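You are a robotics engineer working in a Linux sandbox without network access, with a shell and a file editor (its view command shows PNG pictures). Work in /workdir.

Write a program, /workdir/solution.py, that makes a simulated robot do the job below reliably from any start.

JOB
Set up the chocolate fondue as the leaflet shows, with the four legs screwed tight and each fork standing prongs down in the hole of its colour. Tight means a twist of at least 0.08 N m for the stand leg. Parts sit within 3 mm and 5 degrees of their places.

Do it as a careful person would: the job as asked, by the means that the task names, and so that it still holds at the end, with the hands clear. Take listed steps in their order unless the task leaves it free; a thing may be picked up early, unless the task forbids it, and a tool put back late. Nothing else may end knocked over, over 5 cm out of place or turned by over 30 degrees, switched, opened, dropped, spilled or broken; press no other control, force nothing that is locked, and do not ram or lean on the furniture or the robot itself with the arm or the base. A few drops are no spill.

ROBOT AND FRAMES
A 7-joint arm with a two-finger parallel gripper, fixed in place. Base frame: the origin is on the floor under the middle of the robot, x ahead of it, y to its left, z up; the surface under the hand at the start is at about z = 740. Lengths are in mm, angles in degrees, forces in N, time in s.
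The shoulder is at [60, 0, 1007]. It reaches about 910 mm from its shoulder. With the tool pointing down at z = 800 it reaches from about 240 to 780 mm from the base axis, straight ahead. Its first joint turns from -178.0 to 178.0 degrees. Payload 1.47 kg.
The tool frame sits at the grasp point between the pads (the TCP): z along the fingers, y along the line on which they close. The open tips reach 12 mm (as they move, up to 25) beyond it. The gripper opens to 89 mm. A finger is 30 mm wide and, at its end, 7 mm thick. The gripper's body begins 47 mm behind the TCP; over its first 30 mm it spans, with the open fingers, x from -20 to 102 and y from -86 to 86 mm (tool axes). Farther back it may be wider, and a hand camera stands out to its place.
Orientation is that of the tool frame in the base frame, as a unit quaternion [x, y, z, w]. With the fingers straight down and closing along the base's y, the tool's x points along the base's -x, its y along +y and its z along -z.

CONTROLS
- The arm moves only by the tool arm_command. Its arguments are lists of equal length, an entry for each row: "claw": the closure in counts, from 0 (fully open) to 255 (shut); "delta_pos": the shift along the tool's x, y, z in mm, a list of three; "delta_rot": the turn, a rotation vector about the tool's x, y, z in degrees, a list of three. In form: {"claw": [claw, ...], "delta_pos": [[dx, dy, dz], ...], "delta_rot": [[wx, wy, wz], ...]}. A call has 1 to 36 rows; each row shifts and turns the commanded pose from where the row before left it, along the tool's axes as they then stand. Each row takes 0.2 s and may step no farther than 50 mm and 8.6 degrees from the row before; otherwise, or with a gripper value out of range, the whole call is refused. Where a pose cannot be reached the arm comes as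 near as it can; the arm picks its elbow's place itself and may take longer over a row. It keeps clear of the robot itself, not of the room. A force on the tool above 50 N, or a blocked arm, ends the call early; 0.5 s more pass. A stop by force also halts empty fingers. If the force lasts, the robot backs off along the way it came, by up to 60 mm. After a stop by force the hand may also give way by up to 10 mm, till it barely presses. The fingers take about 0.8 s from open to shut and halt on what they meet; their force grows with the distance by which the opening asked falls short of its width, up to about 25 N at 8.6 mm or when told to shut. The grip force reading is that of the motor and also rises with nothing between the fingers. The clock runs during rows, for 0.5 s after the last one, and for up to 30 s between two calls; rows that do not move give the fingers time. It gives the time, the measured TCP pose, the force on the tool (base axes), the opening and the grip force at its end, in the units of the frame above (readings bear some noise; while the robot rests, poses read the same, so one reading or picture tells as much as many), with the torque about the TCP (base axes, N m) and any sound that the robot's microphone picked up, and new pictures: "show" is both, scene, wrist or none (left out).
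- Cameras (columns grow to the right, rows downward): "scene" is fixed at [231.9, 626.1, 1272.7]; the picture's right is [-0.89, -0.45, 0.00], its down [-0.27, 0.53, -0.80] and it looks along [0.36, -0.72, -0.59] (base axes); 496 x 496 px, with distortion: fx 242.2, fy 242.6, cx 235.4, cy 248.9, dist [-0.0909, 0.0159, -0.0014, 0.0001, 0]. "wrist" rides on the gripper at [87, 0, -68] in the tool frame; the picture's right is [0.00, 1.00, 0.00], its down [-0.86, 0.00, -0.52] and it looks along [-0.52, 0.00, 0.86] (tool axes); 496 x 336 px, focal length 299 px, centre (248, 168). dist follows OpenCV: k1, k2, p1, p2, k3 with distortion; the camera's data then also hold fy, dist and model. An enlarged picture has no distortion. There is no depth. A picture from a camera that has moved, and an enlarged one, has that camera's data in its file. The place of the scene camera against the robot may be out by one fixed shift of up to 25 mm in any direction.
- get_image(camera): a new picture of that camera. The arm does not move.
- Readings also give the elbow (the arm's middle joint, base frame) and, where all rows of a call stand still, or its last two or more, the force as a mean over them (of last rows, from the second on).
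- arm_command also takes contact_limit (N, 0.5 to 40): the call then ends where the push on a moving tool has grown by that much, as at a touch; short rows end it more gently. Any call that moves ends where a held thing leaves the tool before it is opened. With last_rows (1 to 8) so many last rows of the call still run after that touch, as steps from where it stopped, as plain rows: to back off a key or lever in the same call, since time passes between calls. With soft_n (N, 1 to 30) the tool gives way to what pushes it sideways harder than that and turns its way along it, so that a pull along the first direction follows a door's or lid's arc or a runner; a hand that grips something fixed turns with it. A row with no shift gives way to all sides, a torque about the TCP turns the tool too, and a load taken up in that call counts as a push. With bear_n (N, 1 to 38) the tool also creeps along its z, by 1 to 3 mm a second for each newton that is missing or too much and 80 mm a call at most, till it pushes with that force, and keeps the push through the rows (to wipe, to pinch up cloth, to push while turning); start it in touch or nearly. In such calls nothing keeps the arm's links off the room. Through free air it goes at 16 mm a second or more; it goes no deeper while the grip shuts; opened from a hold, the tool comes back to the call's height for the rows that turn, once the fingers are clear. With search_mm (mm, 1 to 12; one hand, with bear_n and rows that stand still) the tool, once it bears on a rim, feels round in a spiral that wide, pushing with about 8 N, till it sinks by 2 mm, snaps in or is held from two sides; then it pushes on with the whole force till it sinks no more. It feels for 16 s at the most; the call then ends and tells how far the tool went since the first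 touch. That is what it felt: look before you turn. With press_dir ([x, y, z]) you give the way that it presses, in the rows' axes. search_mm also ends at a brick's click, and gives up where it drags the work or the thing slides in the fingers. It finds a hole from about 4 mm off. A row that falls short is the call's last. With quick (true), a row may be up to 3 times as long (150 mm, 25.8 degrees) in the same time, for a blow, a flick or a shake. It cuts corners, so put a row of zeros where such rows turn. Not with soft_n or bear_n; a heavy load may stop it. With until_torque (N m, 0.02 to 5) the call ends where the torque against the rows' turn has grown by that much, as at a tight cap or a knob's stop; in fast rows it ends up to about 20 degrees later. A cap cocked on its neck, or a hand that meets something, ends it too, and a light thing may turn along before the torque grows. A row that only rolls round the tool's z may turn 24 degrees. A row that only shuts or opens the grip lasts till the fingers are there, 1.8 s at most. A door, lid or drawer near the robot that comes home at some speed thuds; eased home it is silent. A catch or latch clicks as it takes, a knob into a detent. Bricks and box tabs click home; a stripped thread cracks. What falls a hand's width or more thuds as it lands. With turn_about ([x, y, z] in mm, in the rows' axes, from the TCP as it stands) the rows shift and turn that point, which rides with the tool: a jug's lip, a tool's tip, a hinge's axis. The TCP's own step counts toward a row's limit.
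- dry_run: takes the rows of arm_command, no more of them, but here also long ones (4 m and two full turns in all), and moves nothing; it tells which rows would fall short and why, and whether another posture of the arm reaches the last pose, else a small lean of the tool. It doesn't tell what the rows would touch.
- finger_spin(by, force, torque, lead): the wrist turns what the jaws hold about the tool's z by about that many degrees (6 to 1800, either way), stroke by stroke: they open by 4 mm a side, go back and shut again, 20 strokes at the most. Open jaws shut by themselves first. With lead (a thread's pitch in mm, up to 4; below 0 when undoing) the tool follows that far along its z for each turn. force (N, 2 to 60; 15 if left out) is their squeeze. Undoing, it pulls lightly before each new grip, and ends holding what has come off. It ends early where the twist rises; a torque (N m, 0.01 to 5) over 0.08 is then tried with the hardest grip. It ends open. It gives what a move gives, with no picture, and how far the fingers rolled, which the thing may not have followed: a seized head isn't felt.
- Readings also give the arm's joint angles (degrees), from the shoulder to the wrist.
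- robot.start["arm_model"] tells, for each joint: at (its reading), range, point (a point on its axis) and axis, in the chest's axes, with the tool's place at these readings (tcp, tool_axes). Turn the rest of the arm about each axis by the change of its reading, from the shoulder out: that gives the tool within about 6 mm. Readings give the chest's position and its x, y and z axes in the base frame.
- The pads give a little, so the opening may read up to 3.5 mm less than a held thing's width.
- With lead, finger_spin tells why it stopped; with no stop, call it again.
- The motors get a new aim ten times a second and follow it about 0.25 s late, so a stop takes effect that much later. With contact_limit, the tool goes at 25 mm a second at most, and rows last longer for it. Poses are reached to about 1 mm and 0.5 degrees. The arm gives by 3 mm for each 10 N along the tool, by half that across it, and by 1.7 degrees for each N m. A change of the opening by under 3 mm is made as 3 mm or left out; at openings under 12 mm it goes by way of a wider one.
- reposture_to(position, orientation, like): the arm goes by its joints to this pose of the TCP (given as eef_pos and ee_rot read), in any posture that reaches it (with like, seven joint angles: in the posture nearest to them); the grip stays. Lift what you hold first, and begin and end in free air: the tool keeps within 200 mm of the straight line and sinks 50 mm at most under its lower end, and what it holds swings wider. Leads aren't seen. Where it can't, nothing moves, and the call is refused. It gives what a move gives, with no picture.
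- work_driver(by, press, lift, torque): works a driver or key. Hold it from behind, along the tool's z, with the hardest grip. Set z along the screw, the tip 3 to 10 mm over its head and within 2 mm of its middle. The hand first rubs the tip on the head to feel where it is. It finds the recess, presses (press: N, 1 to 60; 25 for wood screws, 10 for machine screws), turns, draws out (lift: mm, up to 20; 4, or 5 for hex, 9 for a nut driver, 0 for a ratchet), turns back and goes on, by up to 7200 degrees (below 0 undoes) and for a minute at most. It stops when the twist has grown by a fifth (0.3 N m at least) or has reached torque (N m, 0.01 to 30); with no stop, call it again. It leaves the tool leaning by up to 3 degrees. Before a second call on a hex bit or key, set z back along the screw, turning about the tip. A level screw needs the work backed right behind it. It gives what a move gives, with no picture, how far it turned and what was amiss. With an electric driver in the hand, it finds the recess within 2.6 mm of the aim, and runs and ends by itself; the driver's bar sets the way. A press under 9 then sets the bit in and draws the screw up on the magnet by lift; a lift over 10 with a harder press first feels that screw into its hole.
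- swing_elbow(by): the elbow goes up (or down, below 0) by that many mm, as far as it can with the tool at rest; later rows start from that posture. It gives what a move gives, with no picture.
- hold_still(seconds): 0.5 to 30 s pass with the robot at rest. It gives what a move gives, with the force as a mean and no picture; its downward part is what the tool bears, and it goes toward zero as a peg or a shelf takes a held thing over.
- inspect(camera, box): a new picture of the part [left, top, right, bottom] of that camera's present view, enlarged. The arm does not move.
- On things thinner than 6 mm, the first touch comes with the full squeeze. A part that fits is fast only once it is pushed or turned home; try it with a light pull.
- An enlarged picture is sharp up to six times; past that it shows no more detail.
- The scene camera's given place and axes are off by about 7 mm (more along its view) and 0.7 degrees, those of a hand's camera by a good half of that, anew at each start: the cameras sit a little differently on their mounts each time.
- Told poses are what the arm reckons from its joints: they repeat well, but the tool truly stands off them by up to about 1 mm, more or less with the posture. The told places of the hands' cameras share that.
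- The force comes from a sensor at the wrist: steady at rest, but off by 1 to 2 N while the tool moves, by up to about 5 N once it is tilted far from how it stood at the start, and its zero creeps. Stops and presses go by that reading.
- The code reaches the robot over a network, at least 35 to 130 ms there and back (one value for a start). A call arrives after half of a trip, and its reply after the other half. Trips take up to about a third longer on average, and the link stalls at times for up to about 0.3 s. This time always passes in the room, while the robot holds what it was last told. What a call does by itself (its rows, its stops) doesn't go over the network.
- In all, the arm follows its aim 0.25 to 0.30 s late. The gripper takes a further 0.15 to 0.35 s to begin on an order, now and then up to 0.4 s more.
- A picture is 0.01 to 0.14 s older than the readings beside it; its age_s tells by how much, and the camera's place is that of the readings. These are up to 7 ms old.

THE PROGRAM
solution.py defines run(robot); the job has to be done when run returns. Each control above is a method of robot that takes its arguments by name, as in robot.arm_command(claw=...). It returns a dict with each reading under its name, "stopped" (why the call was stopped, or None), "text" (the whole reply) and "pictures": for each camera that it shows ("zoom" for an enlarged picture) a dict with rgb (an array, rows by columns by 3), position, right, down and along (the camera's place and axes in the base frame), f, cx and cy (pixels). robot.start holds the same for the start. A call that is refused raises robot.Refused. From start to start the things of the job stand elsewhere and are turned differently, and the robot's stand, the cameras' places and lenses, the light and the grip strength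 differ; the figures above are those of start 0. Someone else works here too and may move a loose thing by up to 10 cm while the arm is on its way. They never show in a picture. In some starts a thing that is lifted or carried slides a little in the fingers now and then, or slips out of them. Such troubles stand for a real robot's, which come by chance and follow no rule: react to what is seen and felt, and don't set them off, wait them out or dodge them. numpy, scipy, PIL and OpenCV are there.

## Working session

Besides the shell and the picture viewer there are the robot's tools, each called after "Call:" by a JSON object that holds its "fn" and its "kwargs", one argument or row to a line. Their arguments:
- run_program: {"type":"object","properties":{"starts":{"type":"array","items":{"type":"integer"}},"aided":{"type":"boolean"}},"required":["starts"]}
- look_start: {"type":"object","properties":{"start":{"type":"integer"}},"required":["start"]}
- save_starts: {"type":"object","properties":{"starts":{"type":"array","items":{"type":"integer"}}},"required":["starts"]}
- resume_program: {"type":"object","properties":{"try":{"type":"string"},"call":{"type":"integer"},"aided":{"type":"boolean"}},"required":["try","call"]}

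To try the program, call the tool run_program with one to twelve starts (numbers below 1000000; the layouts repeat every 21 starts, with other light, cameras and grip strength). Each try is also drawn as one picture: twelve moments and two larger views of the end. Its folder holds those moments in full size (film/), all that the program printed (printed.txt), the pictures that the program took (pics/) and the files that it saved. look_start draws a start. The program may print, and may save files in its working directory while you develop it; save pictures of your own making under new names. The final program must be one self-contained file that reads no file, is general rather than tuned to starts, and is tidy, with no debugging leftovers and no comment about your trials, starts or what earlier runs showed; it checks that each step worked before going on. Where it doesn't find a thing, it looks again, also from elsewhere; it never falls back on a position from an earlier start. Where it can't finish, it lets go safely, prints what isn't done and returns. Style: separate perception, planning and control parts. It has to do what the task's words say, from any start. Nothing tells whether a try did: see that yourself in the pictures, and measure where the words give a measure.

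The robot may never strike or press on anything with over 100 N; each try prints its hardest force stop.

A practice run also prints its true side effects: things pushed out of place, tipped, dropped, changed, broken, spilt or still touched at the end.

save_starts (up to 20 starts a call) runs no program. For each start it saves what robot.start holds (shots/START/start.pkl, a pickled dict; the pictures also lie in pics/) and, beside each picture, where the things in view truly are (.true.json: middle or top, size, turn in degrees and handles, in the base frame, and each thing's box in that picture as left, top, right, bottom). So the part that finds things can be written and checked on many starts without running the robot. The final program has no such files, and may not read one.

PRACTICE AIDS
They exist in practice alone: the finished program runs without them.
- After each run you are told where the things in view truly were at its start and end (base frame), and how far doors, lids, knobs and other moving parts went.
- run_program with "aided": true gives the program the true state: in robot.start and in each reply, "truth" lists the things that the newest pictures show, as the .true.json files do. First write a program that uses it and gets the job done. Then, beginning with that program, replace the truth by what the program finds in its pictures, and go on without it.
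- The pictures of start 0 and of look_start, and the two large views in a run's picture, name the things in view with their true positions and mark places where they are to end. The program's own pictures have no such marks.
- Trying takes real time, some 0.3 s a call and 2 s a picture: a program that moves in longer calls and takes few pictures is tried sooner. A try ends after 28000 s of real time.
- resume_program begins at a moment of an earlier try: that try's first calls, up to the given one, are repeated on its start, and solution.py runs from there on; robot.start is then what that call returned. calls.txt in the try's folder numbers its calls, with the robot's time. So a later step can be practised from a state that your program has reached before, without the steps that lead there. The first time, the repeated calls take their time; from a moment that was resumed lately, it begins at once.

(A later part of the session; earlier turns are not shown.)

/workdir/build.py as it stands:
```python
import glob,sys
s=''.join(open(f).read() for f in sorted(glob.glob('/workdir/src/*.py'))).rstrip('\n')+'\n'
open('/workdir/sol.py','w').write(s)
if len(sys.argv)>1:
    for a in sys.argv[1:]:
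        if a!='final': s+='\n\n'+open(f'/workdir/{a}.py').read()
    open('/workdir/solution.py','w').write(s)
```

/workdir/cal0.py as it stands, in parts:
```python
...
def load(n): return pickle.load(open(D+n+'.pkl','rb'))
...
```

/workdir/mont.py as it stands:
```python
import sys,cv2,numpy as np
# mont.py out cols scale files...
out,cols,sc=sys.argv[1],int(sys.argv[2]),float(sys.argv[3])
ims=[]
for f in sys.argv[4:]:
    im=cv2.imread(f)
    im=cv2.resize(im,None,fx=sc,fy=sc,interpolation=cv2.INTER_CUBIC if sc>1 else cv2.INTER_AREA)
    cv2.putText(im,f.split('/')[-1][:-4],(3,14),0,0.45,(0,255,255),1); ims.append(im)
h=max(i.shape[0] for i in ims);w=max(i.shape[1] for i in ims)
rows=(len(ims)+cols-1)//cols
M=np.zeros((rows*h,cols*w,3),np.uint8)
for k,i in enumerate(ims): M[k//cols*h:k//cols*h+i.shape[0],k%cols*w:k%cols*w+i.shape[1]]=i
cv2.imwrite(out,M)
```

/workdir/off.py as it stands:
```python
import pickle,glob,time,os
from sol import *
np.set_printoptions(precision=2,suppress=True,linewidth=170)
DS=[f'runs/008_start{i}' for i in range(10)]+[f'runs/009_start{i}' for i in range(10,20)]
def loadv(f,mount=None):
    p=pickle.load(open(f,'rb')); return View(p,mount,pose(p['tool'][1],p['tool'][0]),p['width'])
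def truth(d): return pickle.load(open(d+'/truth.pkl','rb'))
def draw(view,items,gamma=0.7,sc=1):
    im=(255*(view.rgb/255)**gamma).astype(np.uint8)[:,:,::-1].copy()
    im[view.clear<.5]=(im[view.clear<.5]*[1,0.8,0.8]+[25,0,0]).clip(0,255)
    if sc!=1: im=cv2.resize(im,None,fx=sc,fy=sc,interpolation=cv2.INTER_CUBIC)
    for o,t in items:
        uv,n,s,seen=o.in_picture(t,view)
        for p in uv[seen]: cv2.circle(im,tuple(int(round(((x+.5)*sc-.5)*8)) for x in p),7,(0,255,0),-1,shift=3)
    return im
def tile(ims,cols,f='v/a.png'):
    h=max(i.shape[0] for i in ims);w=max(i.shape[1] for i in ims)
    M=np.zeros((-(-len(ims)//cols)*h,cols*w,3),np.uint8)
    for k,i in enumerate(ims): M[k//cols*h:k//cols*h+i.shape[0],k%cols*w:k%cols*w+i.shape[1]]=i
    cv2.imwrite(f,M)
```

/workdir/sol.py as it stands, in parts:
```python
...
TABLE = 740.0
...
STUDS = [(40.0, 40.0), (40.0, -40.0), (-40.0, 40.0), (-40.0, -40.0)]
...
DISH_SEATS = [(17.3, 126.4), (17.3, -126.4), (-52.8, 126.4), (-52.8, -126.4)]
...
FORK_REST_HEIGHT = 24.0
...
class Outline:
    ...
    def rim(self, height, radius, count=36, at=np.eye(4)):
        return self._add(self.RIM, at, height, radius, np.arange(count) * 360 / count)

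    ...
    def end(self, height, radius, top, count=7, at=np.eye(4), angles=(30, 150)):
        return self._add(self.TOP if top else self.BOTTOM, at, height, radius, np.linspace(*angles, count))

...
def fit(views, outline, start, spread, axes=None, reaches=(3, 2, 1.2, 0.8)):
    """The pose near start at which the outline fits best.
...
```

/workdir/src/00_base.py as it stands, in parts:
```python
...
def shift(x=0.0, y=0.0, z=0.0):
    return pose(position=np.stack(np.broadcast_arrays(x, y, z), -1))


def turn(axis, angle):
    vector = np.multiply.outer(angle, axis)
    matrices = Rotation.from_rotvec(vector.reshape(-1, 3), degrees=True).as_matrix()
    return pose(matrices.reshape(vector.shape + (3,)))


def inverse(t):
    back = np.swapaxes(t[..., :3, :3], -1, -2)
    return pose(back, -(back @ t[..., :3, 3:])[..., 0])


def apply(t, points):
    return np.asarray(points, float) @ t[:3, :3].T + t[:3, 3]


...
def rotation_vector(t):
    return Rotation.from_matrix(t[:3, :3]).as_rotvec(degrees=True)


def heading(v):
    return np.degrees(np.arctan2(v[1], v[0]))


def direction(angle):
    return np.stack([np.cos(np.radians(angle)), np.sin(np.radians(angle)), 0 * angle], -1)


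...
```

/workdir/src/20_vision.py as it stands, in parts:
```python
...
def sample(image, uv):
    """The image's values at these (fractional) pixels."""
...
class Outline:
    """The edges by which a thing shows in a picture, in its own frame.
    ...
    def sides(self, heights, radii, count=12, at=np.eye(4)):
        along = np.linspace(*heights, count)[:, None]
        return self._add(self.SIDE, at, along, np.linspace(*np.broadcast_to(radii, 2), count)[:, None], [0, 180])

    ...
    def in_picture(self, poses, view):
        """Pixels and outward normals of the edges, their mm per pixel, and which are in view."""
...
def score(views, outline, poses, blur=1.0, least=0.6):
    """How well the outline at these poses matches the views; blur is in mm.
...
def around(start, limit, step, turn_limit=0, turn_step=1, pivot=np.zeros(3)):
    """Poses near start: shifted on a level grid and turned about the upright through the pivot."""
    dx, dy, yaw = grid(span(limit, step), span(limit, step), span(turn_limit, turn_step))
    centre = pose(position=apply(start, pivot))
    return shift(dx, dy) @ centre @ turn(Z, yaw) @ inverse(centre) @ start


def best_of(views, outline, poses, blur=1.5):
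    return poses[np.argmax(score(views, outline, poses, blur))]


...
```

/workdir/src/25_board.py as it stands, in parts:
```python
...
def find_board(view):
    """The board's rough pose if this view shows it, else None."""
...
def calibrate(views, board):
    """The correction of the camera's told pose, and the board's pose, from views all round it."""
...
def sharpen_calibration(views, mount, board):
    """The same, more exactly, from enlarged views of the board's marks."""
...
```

View /workdir/start0/pics/000_scene.png

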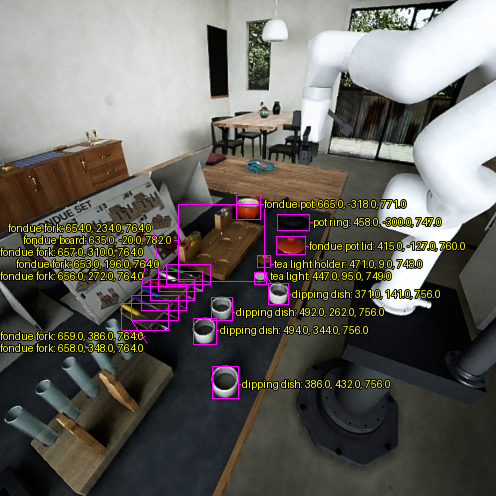

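```bash
cd /workdir; ls v runs runs/008_start0 runs/007_start0 | head -120; cat lay.py; python3 -c "
import pickle
for t in pickle.load(open('runs/008_start0/truth.pkl','rb')): print(t)"
```

```text
runs:
002_start1
003_start0
004_start0
006_start15
007_start0
008_start0
008_start1
008_start2
008_start3
008_start4
008_start5
008_start6
008_start7
008_start8
008_start9
009_start10
009_start11
009_start12
009_start13
009_start14
009_start15
009_start16
009_start17
009_start18
009_start19

runs/007_start0:
c0.pkl
c0.png
c0a.pkl
c0a.png
c0b.pkl
c0b.png
c0c.pkl
c0c.png
c1.pkl
c1.png
c1a.pkl
c1a.png
c1b.pkl
c1b.png
c1c.pkl
c1c.png
c2.pkl
c2.png
c2a.pkl
c2a.png
c2b.pkl
c2b.png
c2c.pkl
c2c.png
c3.pkl
c3.png
c3a.pkl
c3a.png
c3b.pkl
c3b.png
c3c.pkl
c3c.png
c4.pkl
c4.png
c4a.pkl
c4a.png
c4b.pkl
c4b.png
c4c.pkl
c4c.png
c5.pkl
c5.png
c5a.pkl
c5a.png
c5b.pkl
c5b.png
c5c.pkl
c5c.png
c6.pkl
c6.png
c6a.pkl
c6a.png
c6b.pkl
c6b.png
c6c.pkl
c6c.png
c7.pkl
c7.png
c7a.pkl
c7a.png
c7b.pkl
c7b.png
c7c.pkl
c7c.png
c8.pkl
c8.png
c8a.pkl
c8a.png
c8b.pkl
c8b.png
c8c.pkl
c8c.png
calls.txt
dish0.pkl
dish0.png
dish0z.pkl
dish0z.png
dish1.pkl
dish1.png
dish1z.pkl
dish1z.png
film
film.png
fork0.pkl
fork0.png
fork0z.pkl
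fork0z.png
fork1.pkl
fork1.png
fork1z.pkl
fork1z.png
hold0.pkl
import json,numpy as np,pickle
for s in list(range(20))+[21,22]:
    t=json.load(open(f'shots/{s}/pics/000_scene.true.json'))['things']
    b=[x for x in t if x['name']=='fondue board'][0]
    a=np.radians(b['yaw']+90); R=np.array([[np.cos(a),-np.sin(a)],[np.sin(a),np.cos(a)]])
    c=np.array(b['centre'][:2])
    f=lambda p:tuple(int(round(v)) for v in R.T@(np.array(p[:2])-c))
    out=f"{s} base{f([0,0])} "
    for x in t:
        n=x['name']
        if n=='fondue board': continue
        if n=='fondue fork': continue
        out+={'tea light holder':'H','tea light':'T','pot ring':'R','fondue pot':'P','fondue pot lid':'L','dipping dish':'D'}[n]+str(f(x['centre'])).replace(' ','')+(str(int(x['yaw']-b['yaw'])) if n=='fondue pot' else '')+' '
    F=sorted([x for x in t if x['name']=='fondue fork'],key=lambda x:f(x['centre'])[1])
    out+=f"F{f(F[0]['centre'])}{f(F[-1]['centre'])} r={np.hypot(F[-1]['centre'][0]-60,F[-1]['centre'][1]):.0f}"
    print(out)
for s in [0,1,2,21]:
    d=pickle.load(open(f'shots/{s}/start.pkl','rb')); print(d['arm_model']['point'][:2],d['arm_model']['range'],d['chest position'])
{'name': 'fondue board', 'centre': [635.0, -20.0, 782.0], 'size': [344.0, 180.0, 84.0], 'yaw': -90.0, 'tilt': 0, 'foot_top_z': [740.0, 824.0]}
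{'name': 'tea light holder', 'centre': [471.0, 9.0, 748.0], 'size': [47.0, 47.0, 16.0], 'yaw': 108.0, 'tilt': 0, 'foot_top_z': [740.0, 756.0]}
{'name': 'tea light', 'centre': [447.0, 95.0, 749.0], 'size': [38.0, 38.0, 18.0], 'yaw': 156.0, 'tilt': 0, 'foot_top_z': [740.0, 758.0]}
{'name': 'pot ring', 'centre': [458.0, -300.0, 747.0], 'size': [135.0, 135.0, 14.0], 'yaw': -59.0, 'tilt': 0, 'foot_top_z': [740.0, 754.0]}
{'name': 'fondue pot', 'centre': [665.0, -318.0, 771.0], 'size': [106.0, 171.0, 62.0], 'yaw': 0.0, 'tilt': 0, 'foot_top_z': [740.0, 802.0]}
{'name': 'fondue pot lid', 'centre': [415.0, -127.0, 760.0], 'size': [106.0, 106.0, 41.0], 'yaw': 171.0, 'tilt': 0, 'foot_top_z': [740.0, 781.0]}
{'name': 'dipping dish', 'centre': [371.0, 141.0, 756.0], 'size': [55.0, 55.0, 32.0], 'yaw': 14.0, 'tilt': 0, 'foot_top_z': [740.0, 772.0]}
{'name': 'dipping dish', 'centre': [386.0, 432.0, 756.0], 'size': [55.0, 55.0, 32.0], 'yaw': 86.0, 'tilt': 0, 'foot_top_z': [740.0, 772.0]}
{'name': 'dipping dish', 'centre': [492.0, 262.0, 756.0], 'size': [55.0, 55.0, 32.0], 'yaw': -96.0, 'tilt': 0, 'foot_top_z': [740.0, 772.0]}
{'name': 'dipping dish', 'centre': [494.0, 344.0, 756.0], 'size': [55.0, 55.0, 32.0], 'yaw': 156.0, 'tilt': 0, 'foot_top_z': [740.0, 772.0]}
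{'name': 'fondue fork', 'centre': [656.0, 272.0, 764.0], 'size': [12.0, 12.0, 170.0], 'yaw': -92.0, 'tilt': 90, 'foot_top_z': [757.0, 771.0]}
{'name': 'fondue fork', 'centre': [659.0, 386.0, 764.0], 'size': [12.0, 12.0, 170.0], 'yaw': -92.0, 'tilt': 90, 'foot_top_z': [757.0, 771.0]}
{'name': 'fondue fork', 'centre': [653.0, 196.0, 764.0], 'size': [12.0, 12.0, 170.0], 'yaw': -92.0, 'tilt': 90, 'foot_top_z': [757.0, 771.0]}
{'name': 'fondue fork', 'centre': [657.0, 310.0, 764.0], 'size': [12.0, 12.0, 170.0], 'yaw': -92.0, 'tilt': 90, 'foot_top_z': [757.0, 771.0]}
{'name': 'fondue fork', 'centre': [654.0, 234.0, 764.0], 'size': [12.0, 12.0, 170.0], 'yaw': -92.0, 'tilt': 90, 'foot_top_z': [757.0, 771.0]}
{'name': 'fondue fork', 'centre': [658.0, 348.0, 764.0], 'size': [12.0, 12.0, 170.0], 'yaw': -92.0, 'tilt': 90, 'foot_top_z': [757.0, 771.0]}
```

```bash
cd /workdir; ls runs/007_start0/*.png | xargs -n1 basename | tr '\n' ' '; python3 mont.py v/a.png 3 1 runs/008_start0/s{0,1,2,3,4,5}.png; ls shots/0 shots/0/pics; ls pics v | head -40
```

```text
c0.png c0a.png c0b.png c0c.png c1.png c1a.png c1b.png c1c.png c2.png c2a.png c2b.png c2c.png c3.png c3a.png c3b.png c3c.png c4.png c4a.png c4b.png c4c.png c5.png c5a.png c5b.png c5c.png c6.png c6a.png c6b.png c6c.png c7.png c7a.png c7b.png c7c.png c8.png c8a.png c8b.png c8c.png dish0.png dish0z.png dish1.png dish1z.png film.png fork0.png fork0z.png fork1.png fork1z.png hold0.png hold0z.png hold1.png hold1z.png leg0.png leg0z.png leg1.png leg1z.png lid0.png lid0z.png mast.png pot0.png pot0z.png pot1.png pot1z.png ring0.png ring0z.png ring1.png ring1z.png tea0.png tea0z.png tea1.png tea1z.png shots/0:
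pics
start.pkl

shots/0/pics:
000_scene.json
000_scene.png
000_scene.true.json
000_wrist.json
000_wrist.png
000_wrist.true.json
pics:

v:
a.png
b.png
sheet0.png
sheet1.png
sheet2.png
sheet3.png
```

View /workdir/v/a.png

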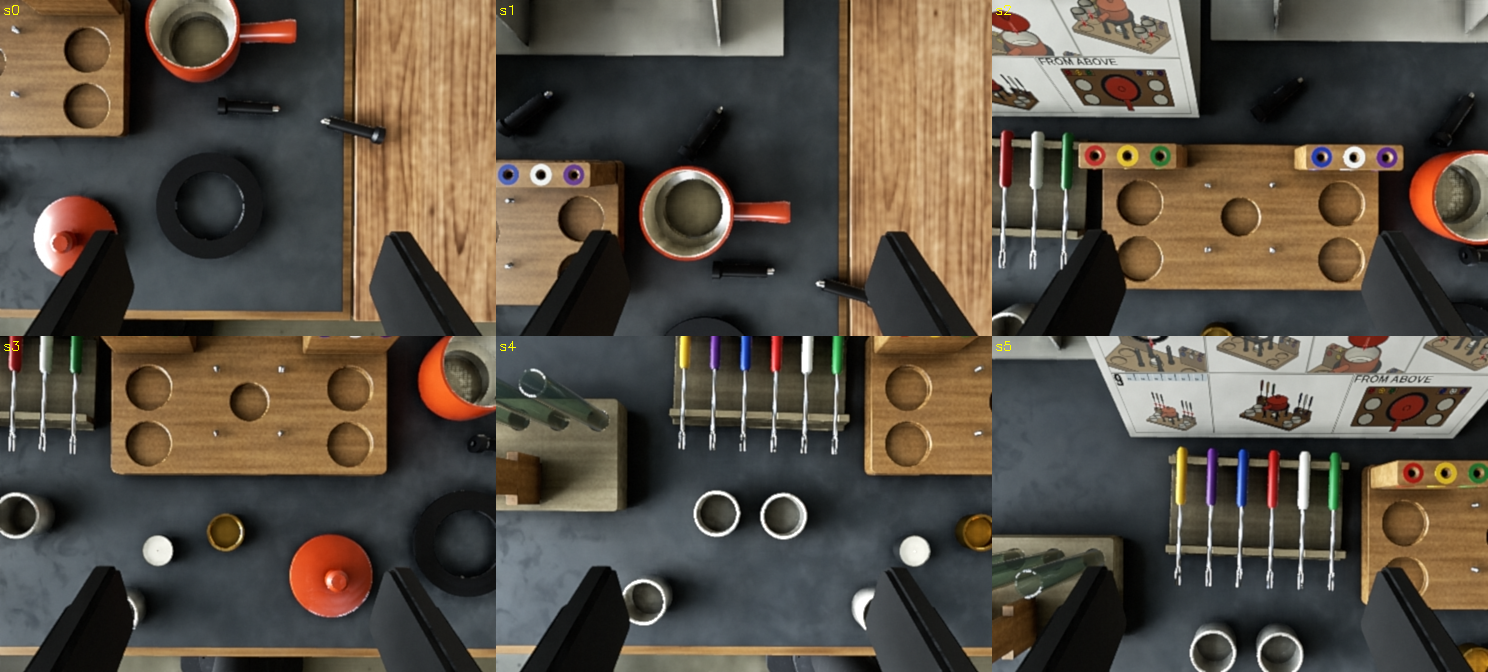

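```bash
cd /workdir; python3 mont.py v/a.png 4 0.8 runs/007_start0/{leg0z,leg1z,hold0z,hold1z,tea1z,ring0z,ring1z,pot0z,pot1z,lid0z,dish1z,fork0z,fork1z,c0a,c0b,c0c}.png; cat meas.py | head -60
```

```text
from cal0 import *
cal=np.load('cal007.npy')
def grid(im,w,h,s,st,lab):
    im=(255*(im/255.)**0.65).astype(np.uint8)[:,:,::-1].copy()
    for t in range(-200,201,st):
        x=int(round((t+w/2)*s)); y=int(round((t+h/2)*s))
        cv2.putText(im,str(t),(x-10,12),0,0.35,(0,255,255)); cv2.putText(im,str(t),(0,y+4),0,0.35,(0,255,255))
        for u in range(-200,201,st): cv2.circle(im,(x,int(round((u+h/2)*s))),1,(0,255,255),-1)
    cv2.putText(im,lab,(30,30),0,0.5,(0,255,0))
    return im
def circ(names,c,r,k=1.5,pol=0,fixz=False,mask=None):
    x=np.r_[c,r].astype(float); a=np.radians(np.arange(0,360,5)); U=np.c_[np.cos(a),np.sin(a),0*a]
    for kk in (k*2,k,k*0.6):
        obs=[]
        for n in names:
            pic=load(n); I=gaussian_filter(np.sqrt(pic['rgb'].astype(float)),(0.8,0.8,0))
            s=np.linspace(-kk,kk,41); P=x[:3]+(x[3]+s)[:,None,None]*U; uv=proj(pic,cal,P)
            pr=np.stack([map_coordinates(I[...,ch],[uv[...,1],uv[...,0]],order=1,cval=np.nan) for ch in range(3)],-1)
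            g=np.gradient(pr,axis=0); g=np.linalg.norm(g,axis=-1) if pol==0 else pol*g.sum(-1)
            ok=np.isfinite(g).all(0); j=np.nan_to_num(g).argmax(0); ok&=(j>0)&(j<40)
            C,R=cam(pic,cal); obs.append((C,P[j,np.arange(len(a))][ok]))
        def res(y):
            z=c[2] if fixz else y[2]
            return np.concatenate([np.linalg.norm((C+(Q-C)*((z-C[2])/(Q[:,2:]-C[2])))[:,:2]-y[:2],axis=1)-y[3] for C,Q in obs])
        so=least_squares(res,x,loss='cauchy',f_scale=0.2); x=so.x
    return x,np.median(np.abs(so.fun)).round(2)
if __name__=='__main__':
    B=np.array([635,-20.5,0])
    print('centre',circ([f'c{i}a' for i in range(9)],[625,-20.5,760],25))
    for c in [(-55,-125),(-55,125),(18,-125),(18,125)]:
        print('dish',c,circ([f'c{i}' for i in range(9)],B+[c[0],c[1],760],30,k=3)[0]-np.r_[B,0])
    print('ring out',circ(['ring0z','ring1z','ring0','ring1'],[458,-300,754],67.5))
    print('ring in',circ(['ring0z','ring1z'],[458,-300,754],43))
    print('pot',circ(['pot0z','pot1z'],[665,-285,802],53))
    print('pot in',circ(['pot0z','pot1z'],[665,-285,802],49,pol=-1))
    print('lid',circ(['lid0z'],[415,-127,747],53,fixz=True))
    print('knob',circ(['lid0z'],[415,-127,778],13,fixz=True))
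    print('hold',circ(['hold0z','hold1z'],[471,9,756],23.5))
    print('hold in',circ(['hold0z'],[471,9,756],19.5,fixz=True,k=0.5))
    print('tea',circ(['tea0z','tea1z'],[447,95,755],19))
    print('dish',circ(['dish0z','dish1z'],[492,262,772],27.5))
    ims=[grid(ortho(load('c0'),cal,B+[0,0,760],[0,1,0],[1,0,0],380,220,2.6),380,220,2.6,20,'board')[:570,:980]]
    ims+=[grid(ortho(load('c0a'),cal,B+[0,0,768],[0,1,0],[1,0,0],120,140,4.1),120,140,4.1,10,'studs768')[:570,:490]]
    ims+=[grid(ortho(load('c3a'),cal,B+[0,0,768],[0,1,0],[1,0,0],120,140,4.1),120,140,4.1,10,'studs768')[:570,:490]]
    row1=np.hstack(ims)
    ims=[grid(ortho(load('leg0z'),cal,[590,-350,750],[0,1,0],[1,0,0],110,50,8.92),110,50,8.92,5,'leg')[:440,:980]]
    ims+=[grid(ortho(load('fork0z'),cal,[656,272,764],[1,0,0],[0,1,0],200,90,4.9),200,90,4.9,10,'fork')[:440,:980]]
    cv2.imwrite('v/a.png',np.vstack([row1,np.hstack(ims)]))
```

View /workdir/v/a.png

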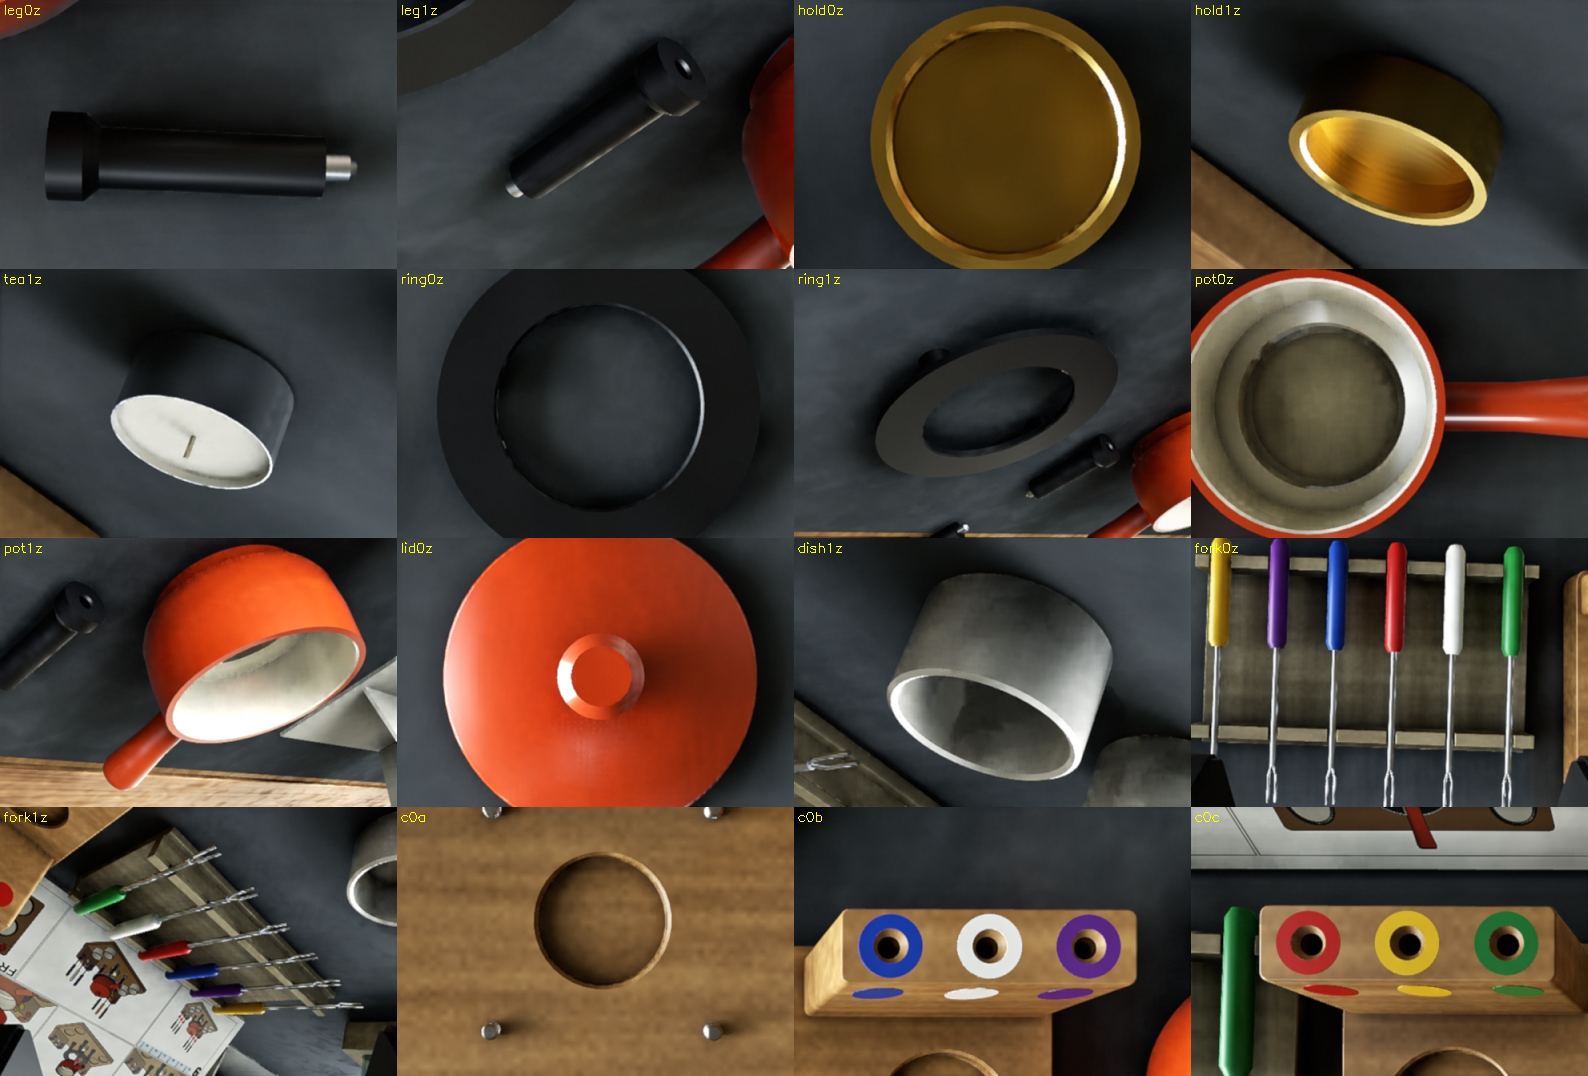

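```bash
cd /workdir
cat > src/22_parts.py <<'EOF'


# ======================================================================================
# Perception: what the parts look like
# ======================================================================================


def revolve(profile, at=np.eye(4), pitch=3.5):
    """Points on the surface swept by a line of (radius, height) pairs turning about z."""
    points = []
    for (r0, z0), (r1, z1) in zip(profile, profile[1:]):
        for share in np.linspace(0, 1, int(np.hypot(r1 - r0, z1 - z0) / pitch) + 2):
            radius, count = r0 + share * (r1 - r0), int(2 * np.pi * max(r0, r1) / pitch) + 4
            points.append(radius * direction(np.arange(count) * 360 / count) + Z * (z0 + share * (z1 - z0)))
    return apply(at, np.vstack(points))


def circle(radius, height):
    return radius * direction(np.arange(0, 360, 20.0)) + Z * height


def is_orange(rgb):
    return (rgb[:, 0] > 1.7 * rgb[:, 1] + 5) & (rgb[:, 0] > 2 * rgb[:, 2] + 5)


def is_brass(rgb):
    return (rgb[:, 1] > 1.5 * rgb[:, 2] + 5) & (rgb[:, 0] > rgb[:, 1]) & (rgb[:, 0] < 1.9 * rgb[:, 1])


def is_plain(rgb):
    return np.ptp(rgb, axis=1) < 0.25 * rgb.max(1) + 12


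def is_white(rgb):
    return is_plain(rgb) & (rgb.mean(1) > 90)


def is_black(rgb):
    return is_plain(rgb) & (rgb.mean(1) < 70)


@dataclass(eq=False)
class Kind:
    """What parts of one kind have in common."""

    name: str
    count: int
    surface: np.ndarray     # points on it
    outline: Outline
    patches: list           # (points on it, test of their colour)
    rests: list             # (pose on the table, height of its clearest edges, turns to try)

    def __post_init__(self):
        self.box = np.array([self.surface.min(0), self.surface.max(0)])
        self.middle = self.box.mean(0)


def lying(height, slope):
    """The pose of a rod that lies along x with its origin at this height."""
    return shift(z=TABLE + height) @ turn(Y, 90 - slope)


STANDING = shift(z=TABLE)
ANY_TURN = np.arange(0, 360, 5.0)
POT_HANDLE = shift(52, 0, 46) @ turn(Y, 84)
SOCKETS = [shift(x, y) for x, y in STUDS]

LEG = Kind(
    "leg", 4, revolve([(11.2, 0), (11.2, 9), (8, 13), (8, 71), (3.2, 71), (3.2, 80)]),
    Outline(dark=True).sides((1.5, 8), 11.2, 4).sides((16, 69), 8.0, 14).end(0, 11.2, False).end(71, 8.0, True, 4),
    [(np.outer(np.arange(5, 66, 5), Z), is_black)],
    [(lying(11.7, -3), 10, ANY_TURN), (STANDING, 0, [0])])
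HOLDER = Kind(
    "tea light holder", 1, revolve([(23.5, 0), (23.5, 16), (19.5, 16)]),
    Outline().rim(16, 23.5).rim(16, 20.7).sides((2, 14), 23.5, 2).end(0, 23.5, False),
    [(circle(21.5, 16), is_brass), (circle(8, 8), is_brass)],
    [(STANDING, 16, [0])])
TEA_LIGHT = Kind(
    "tea light", 1, revolve([(19.2, 0), (19.2, 15), (0, 15)]),
    Outline().rim(15, 19.2, 48),
    [(circle(12, 14), is_white), (circle(5, 14), is_white)],
    [(STANDING, 15, [0])])
RING = Kind(
    "ring", 1, np.vstack([revolve([(68, 9.5), (68, 13.5), (44, 13.5)]), revolve([(56, 0), (57, 0)])]),
    Outline().rim(13.5, 68, 72).rim(13.5, 44, 48),
    [(circle(56, 13.5), is_black)],
    [(STANDING, 13.5, [0])])
POT = Kind(
    "pot", 1, np.vstack([revolve([(38, 0), (53, 18), (52.4, 62), (48.8, 62), (48.8, 20), (35, 5)]),
                         revolve([(9, 0), (11, 62), (0, 66)], POT_HANDLE)]),
    Outline().rim(62, 52.4, 48).rim(62, 48.85, 48).sides((8, 58), (8.5, 10.8), 16, POT_HANDLE),
    [(circle(50.6, 62), lambda rgb: ~is_plain(rgb)), (circle(25, 40), lambda rgb: ~is_orange(rgb)),
     (apply(POT_HANDLE, np.outer(np.arange(10, 60, 5), Z)), is_orange)],
    [(STANDING, 58, ANY_TURN)])
LID = Kind(
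    "lid", 1, revolve([(47, 0), (53, 7), (8, 20), (13.1, 37), (10, 41), (0, 41)]),
    Outline().rim(7, 53, 72).rim(38, 13.1, 18),
    [(circle(40, 12), is_orange), (circle(25, 16), is_orange)],
    [(STANDING, 7, [0])])
DISH = Kind(
    "dish", 4, revolve([(27.7, 0), (27.7, 32), (24.2, 32), (24.2, 4)]),
    Outline().rim(32, 27.7).rim(32, 24.2),
    [(circle(26, 32), is_white), (circle(10, 20), is_plain)],
    [(STANDING, 32, [0])])
FORK = Kind(
    "fork", 6, revolve([(3.5, 0), (3.5, 20), (2, 25), (2, 100), (6, 100), (6, 170)]),
    Outline().sides((104, 164), 6.0, 16).sides((28, 96), 2.0, 10).end(100, 5.0, False, 3).end(170, 4.0, True, 3),
    [],
    [(lying(FORK_REST_HEIGHT, 0), FORK_REST_HEIGHT, ANY_TURN)])
KINDS = [POT, LID, RING, DISH, HOLDER, TEA_LIGHT, FORK, LEG]
EOF
python3 build.py; cat > t2.py <<'EOF'
from off import *
d='runs/007_start0'
p=pickle.load(open(d+'/c0.pkl','rb')); print(p.keys())
V=[loadv(f'{d}/c{i}.pkl') for i in range(9)]
B=find_board(V[0]); m,B=calibrate(V,B)
Zs=[loadv(f'{d}/c{i}{k}.pkl',m) for i in range(9) for k in 'abc']
m2,B2=sharpen_calibration(Zs,m,B)
print(m[:3,3],rotation_vector(m),B[:3,3],heading(B[:3,0])); print(m2[:3,3],rotation_vector(m2),B2[:3,3],heading(B2[:3,0])); print(np.load('cal007.npy'))
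pickle.dump((m2,B2),open('cal7.pkl','wb'))
for s in range(20):
  for t in truth(DS[s]):
    if 'leg' in t['name'] and s<6: print(s,t)
EOF
python3 t2.py
```

```text
dict_keys(['position', 'right', 'down', 'along', 'f', 'cx', 'cy', 'age_s', 'rgb', 'tool', 'width', 'q'])
[-2.01  0.65  4.61] [ 0.36  0.09 -0.07] [634.86 -20.3  740.14] -0.18144606344358685
[-1.74  0.85  4.05] [ 0.42  0.03 -0.17] [635.09 -20.41 740.02] -0.07117513131075733
[-1.58  0.87  4.08  0.42 -0.   -0.09]
```

```bash
cd /workdir; cat > t3.py <<'EOF'
from off import *
d='runs/007_start0'; m,B=pickle.load(open('cal7.pkl','rb'))
ims=[]
for kind,n,t,sp in [(LEG,'leg',shift(590,-315)@turn(Z,-90)@LEG.rests[0][0],[3,3,1,2,2,3]),(HOLDER,'hold',shift(471,9,740),[2,2,1,0,0,0]),(TEA_LIGHT,'tea',shift(447,95,740),[2,2,1,0,0,0]),(RING,'ring',shift(458,-300,740),[2,2,1,0,0,0]),(POT,'pot',shift(665,-285,740)@turn(Z,-90),[2,2,1,0,0,2]),(LID,'lid',shift(415,-127,740),[2,2,0,0,0,0]),(DISH,'dish',shift(492,262,740),[2,2,1,0,0,0]),(FORK,'fork',shift(571,275)@turn(Z,-2)@FORK.rests[0][0],[2,2,1,1,1,1])]:
    V=[loadv(f,m) for f in sorted(glob.glob(f'{d}/{n}?z.pkl'))]
    t=best_of(V,kind.outline,around(t,8,1,4 if sp[5] else 0,1,kind.middle))
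    t=fit(V,kind.outline,t,sp)
    print(n,t[:3,3],t[:3,2],heading(t[:3,0]),score(V,kind.outline,t,0.5))
    ims+=[draw(v,[(kind.outline,t)]) for v in V]
tile(ims,4)
EOF
python3 t3.py
```

```text
leg [ 585.73 -309.66  750.49] [-0.04 -1.   -0.05] 88.34338804199388 0.7270339833441835
hold [471.21   8.81 739.67] [0. 0. 1.] 0.0 0.8905553420673775
tea [447.39  94.31 742.86] [0. 0. 1.] 0.0 0.9702959405627015
ring [ 457.63 -299.51  740.  ] [0. 0. 1.] 0.0 0.7220371564745215
pot [ 665.31 -285.37  739.63] [0. 0. 1.] -90.70805080702188 0.8118174362835567
lid [ 414.95 -127.12  740.  ] [0. 0. 1.] 0.0 0.9083976230277594
dish [493.85 261.29 740.75] [0. 0. 1.] 0.0 0.6245378192025324
fork [571.47 273.98 764.51] [ 1.   -0.02 -0.  ] 178.2937837484213 0.7797551864235766
```

View /workdir/v/a.png

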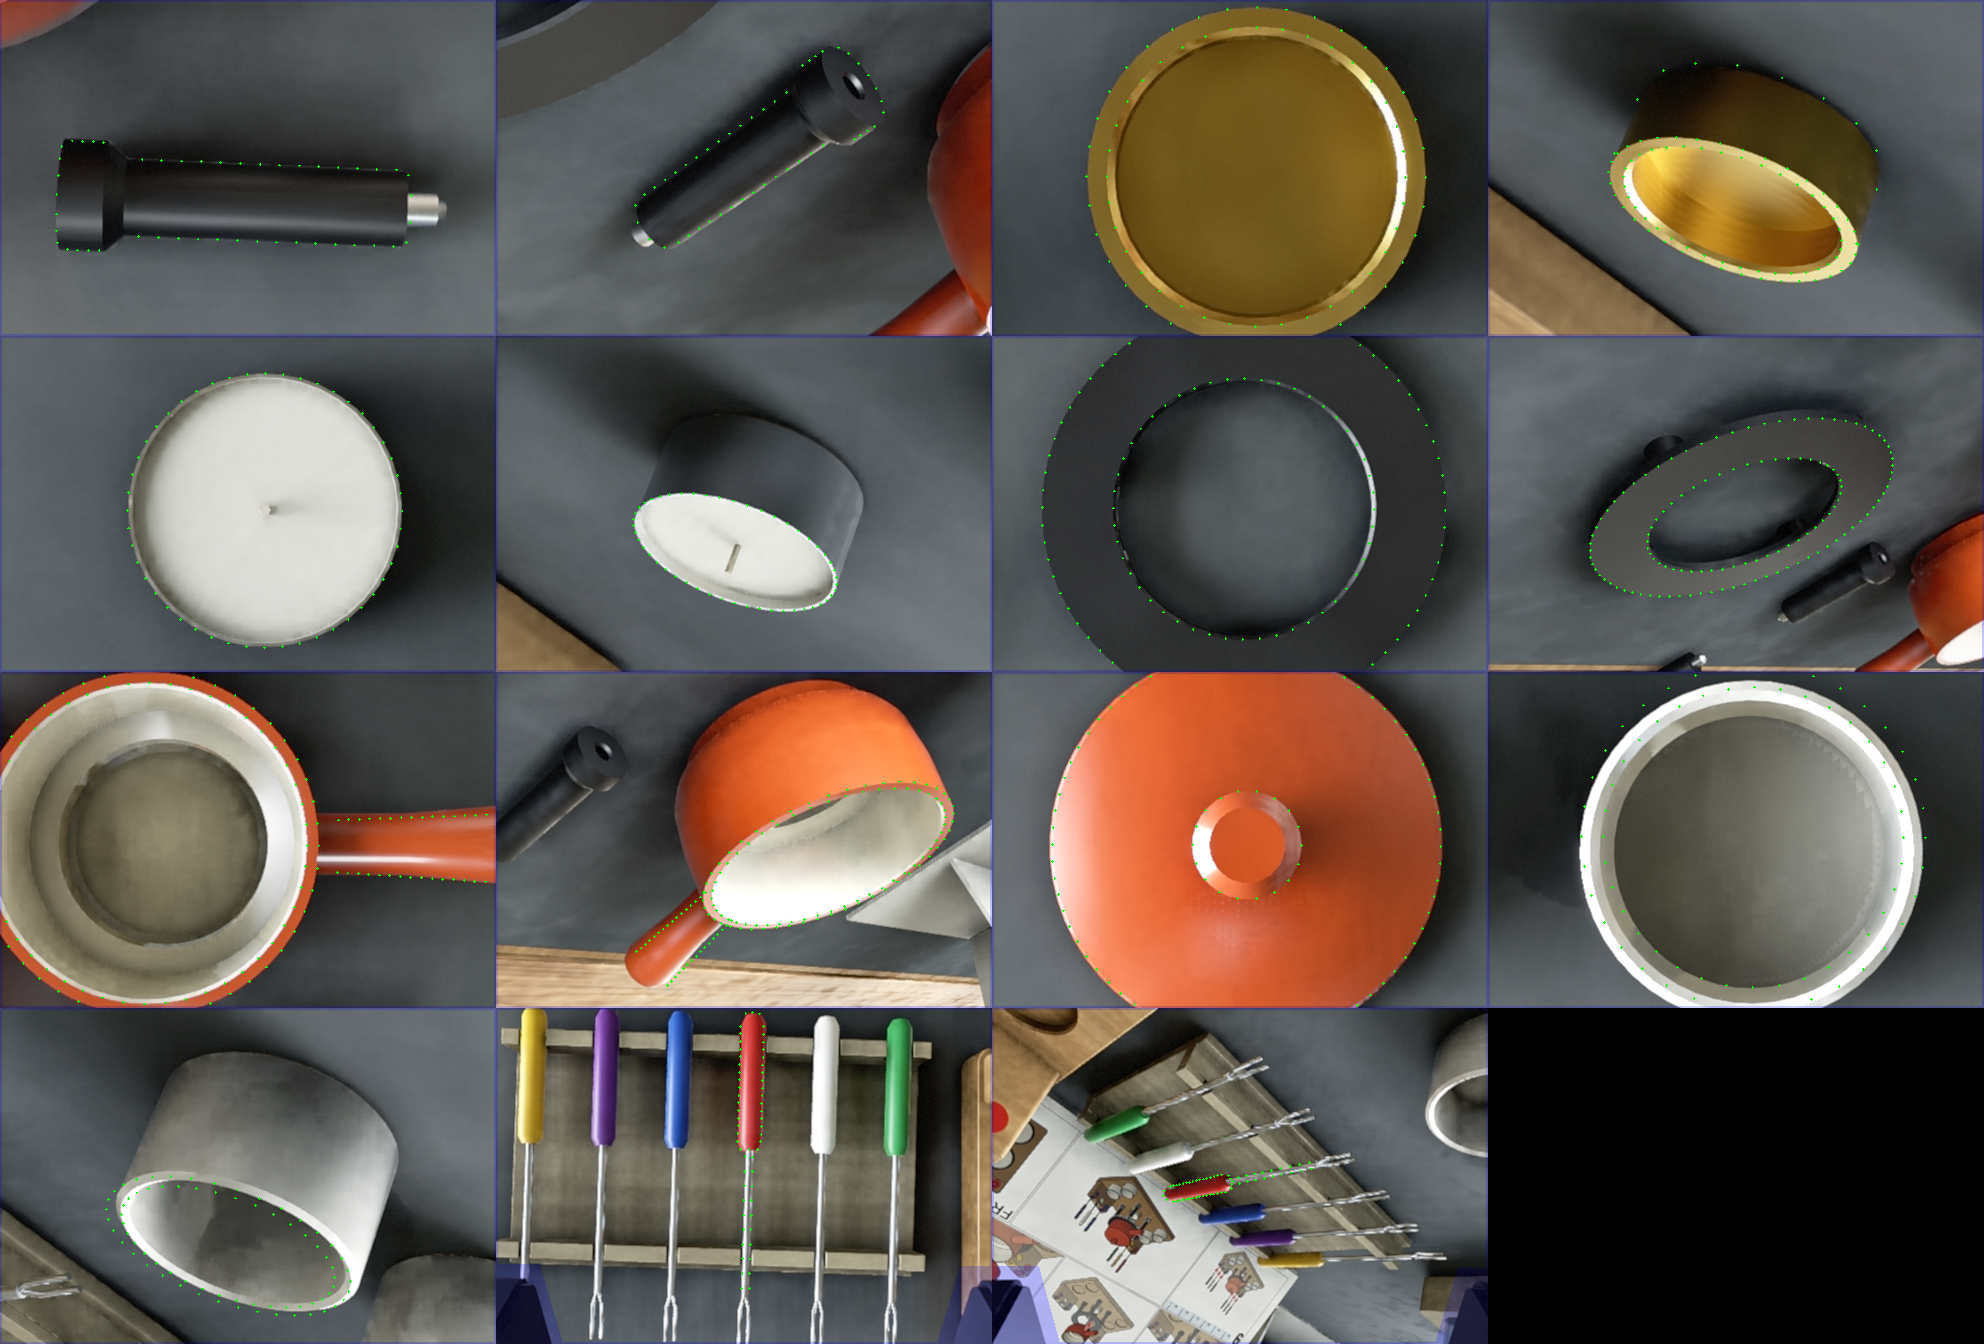

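```bash
cd /workdir; cat >> off.py <<'EOF'
def rims(V,c,rr,zz,n=6,thr=0.35):
    out=[]
    H=np.zeros((len(rr),len(zz)))
    for i,r in enumerate(rr):
        o=Outline().rim(0,r,48); P=c@shift(z=zz); tot=0;cnt=0
        for v in V:
            uv,nr,sc,seen=o.in_picture(P,v)
            g=np.sqrt(np.mean((sample(v.tone,uv+nr)-sample(v.tone,uv-nr))**2,-1)); tot=tot+(np.sqrt(g)*seen).sum(-1); cnt=cnt+seen.sum(-1)
        H[i]=tot/np.maximum(cnt,1)
    pk=np.argwhere((H>=cv2.dilate(H,np.ones((7,7)))))
    pk=sorted(map(tuple,pk),key=lambda p:-H[p])[:n]
    return [(round(float(rr[i]),2),round(float(zz[j]),2),round(float(H[i,j]),2)) for i,j in pk]
EOF
cat > t4.py <<'EOF'
from off import *
d='runs/007_start0'; m,B=pickle.load(open('cal7.pkl','rb'))
L=lambda n:[loadv(f,m) for f in sorted(glob.glob(f'{d}/{n}?z.pkl'))]
t=fit(L('dish'),Outline().rim(32,27.6),shift(492,262,740),[2,2,1,0,0,0],reaches=(2,1,.8)); print(t[:3,3]); t[2,3]=740
print('dish',rims(L('dish'),t,np.arange(18,30,.1),np.arange(-1,35,.2),8))
print('hold',rims(L('hold'),shift(471.2,8.8,740),np.arange(17,26,.1),np.arange(-1,19,.2),8))
print('tea',rims(L('tea'),shift(447.4,94.3,740),np.arange(16,22,.1),np.arange(-1,20,.2)))
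print('pot',rims(L('pot'),shift(665.3,-285.4,740),np.arange(28,58,.2),np.arange(-1,65,.4),10))
print('ring',rims(L('ring'),shift(457.6,-299.5,740),np.arange(40,72,.2),np.arange(-1,18,.2),6))
V=[loadv(f'{d}/c{i}a.pkl',m) for i in range(9)]
print('centre',rims(V,B,np.arange(20,30,.1),np.arange(5,25,.2)))
print('stud',rims(V,B@shift(-40,40),np.arange(1,6,.1),np.arange(18,34,.2)))
V=[loadv(f'{d}/c{i}{k}.pkl',m) for i in range(9) for k in 'bc']
print('hole',rims(V,B@shift(73.5,118.3),np.arange(2,13,.1),np.arange(75,88,.2)))
V=[loadv(f'{d}/c{i}.pkl',m) for i in range(9)]
for x,y in DISH_SEATS:
    t=fit(V,Outline().rim(21.7,28.8),B@shift(x,y),[2,2,1,0,0,0],reaches=(3,2,1.5)); t[2,3]=740; print((inverse(B)@t)[:3,3],rims(V,t,np.arange(24,33,.1),np.arange(8,25,.2),3))
EOF
python3 t4.py; python3 mont.py v/a.png 3 1 runs/007_start0/c{1,3,5,6,7,8}a.png
```

```text
[491.58 261.59 739.86]
dish [(27.8, 31.8, 0.91), (27.5, 33.8, 0.74), (28.0, 29.8, 0.73), (28.4, 26.2, 0.68), (29.4, 17.6, 0.67), (28.3, 27.2, 0.67), (26.1, 32.8, 0.67), (29.5, 16.8, 0.67)]
hold [(23.5, 15.6, 0.86), (19.6, 14.8, 0.73), (19.7, 13.4, 0.69), (19.4, 17.8, 0.67), (19.5, 16.2, 0.67), (20.7, 15.8, 0.66), (20.9, 14.0, 0.6), (20.3, 6.4, 0.59)]
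tea [(19.2, 17.8, 0.9), (19.4, 14.6, 0.58), (19.3, 15.6, 0.56), (19.5, 13.0, 0.53), (19.6, 11.8, 0.51), (20.4, 1.6, 0.5)]
pot [(52.4, 61.8, 0.85), (48.8, 61.8, 0.74), (37.8, 8.2, 0.44), (37.8, 18.6, 0.44), (38.4, -0.6, 0.43), (37.6, 10.6, 0.43), (47.0, 63.4, 0.42), (37.6, 20.6, 0.41), (54.0, 45.4, 0.38), (54.8, 43.0, 0.38)]
ring [(43.2, 12.6, 0.68), (43.8, 9.0, 0.57), (68.2, 13.4, 0.56), (44.4, 13.4, 0.55), (45.6, -1.0, 0.48), (44.2, 7.0, 0.48)]
centre [(23.8, 20.6, 0.7), (25.1, 21.8, 0.67), (23.3, 16.0, 0.59), (25.9, 10.4, 0.34), (26.1, 7.6, 0.32), (26.3, 6.0, 0.31)]
stud [(3.2, 22.6, 0.58), (2.0, 30.0, 0.55), (3.4, 25.6, 0.53), (3.0, 28.6, 0.47), (2.6, 27.6, 0.47)]
hole [(3.7, 82.0, 1.06), (5.9, 84.2, 0.84), (11.1, 84.4, 0.5), (2.2, 87.8, 0.47), (2.3, 75.6, 0.39), (2.6, 76.4, 0.39)]
[ 17.35 125.29  -0.02] [(29.1, 21.2, 0.82), (26.3, 19.6, 0.66)]
[  17.69 -126.83   -0.02] [(29.1, 21.6, 0.78), (28.3, 18.8, 0.74), (27.2, 15.2, 0.68)]
[-53.32 128.36  -0.02] [(28.3, 18.6, 0.89), (24.9, 8.0, 0.43)]
[ -52.62 -126.98   -0.02] [(29.1, 21.2, 0.8), (28.5, 18.8, 0.75), (27.2, 15.0, 0.69)]
```

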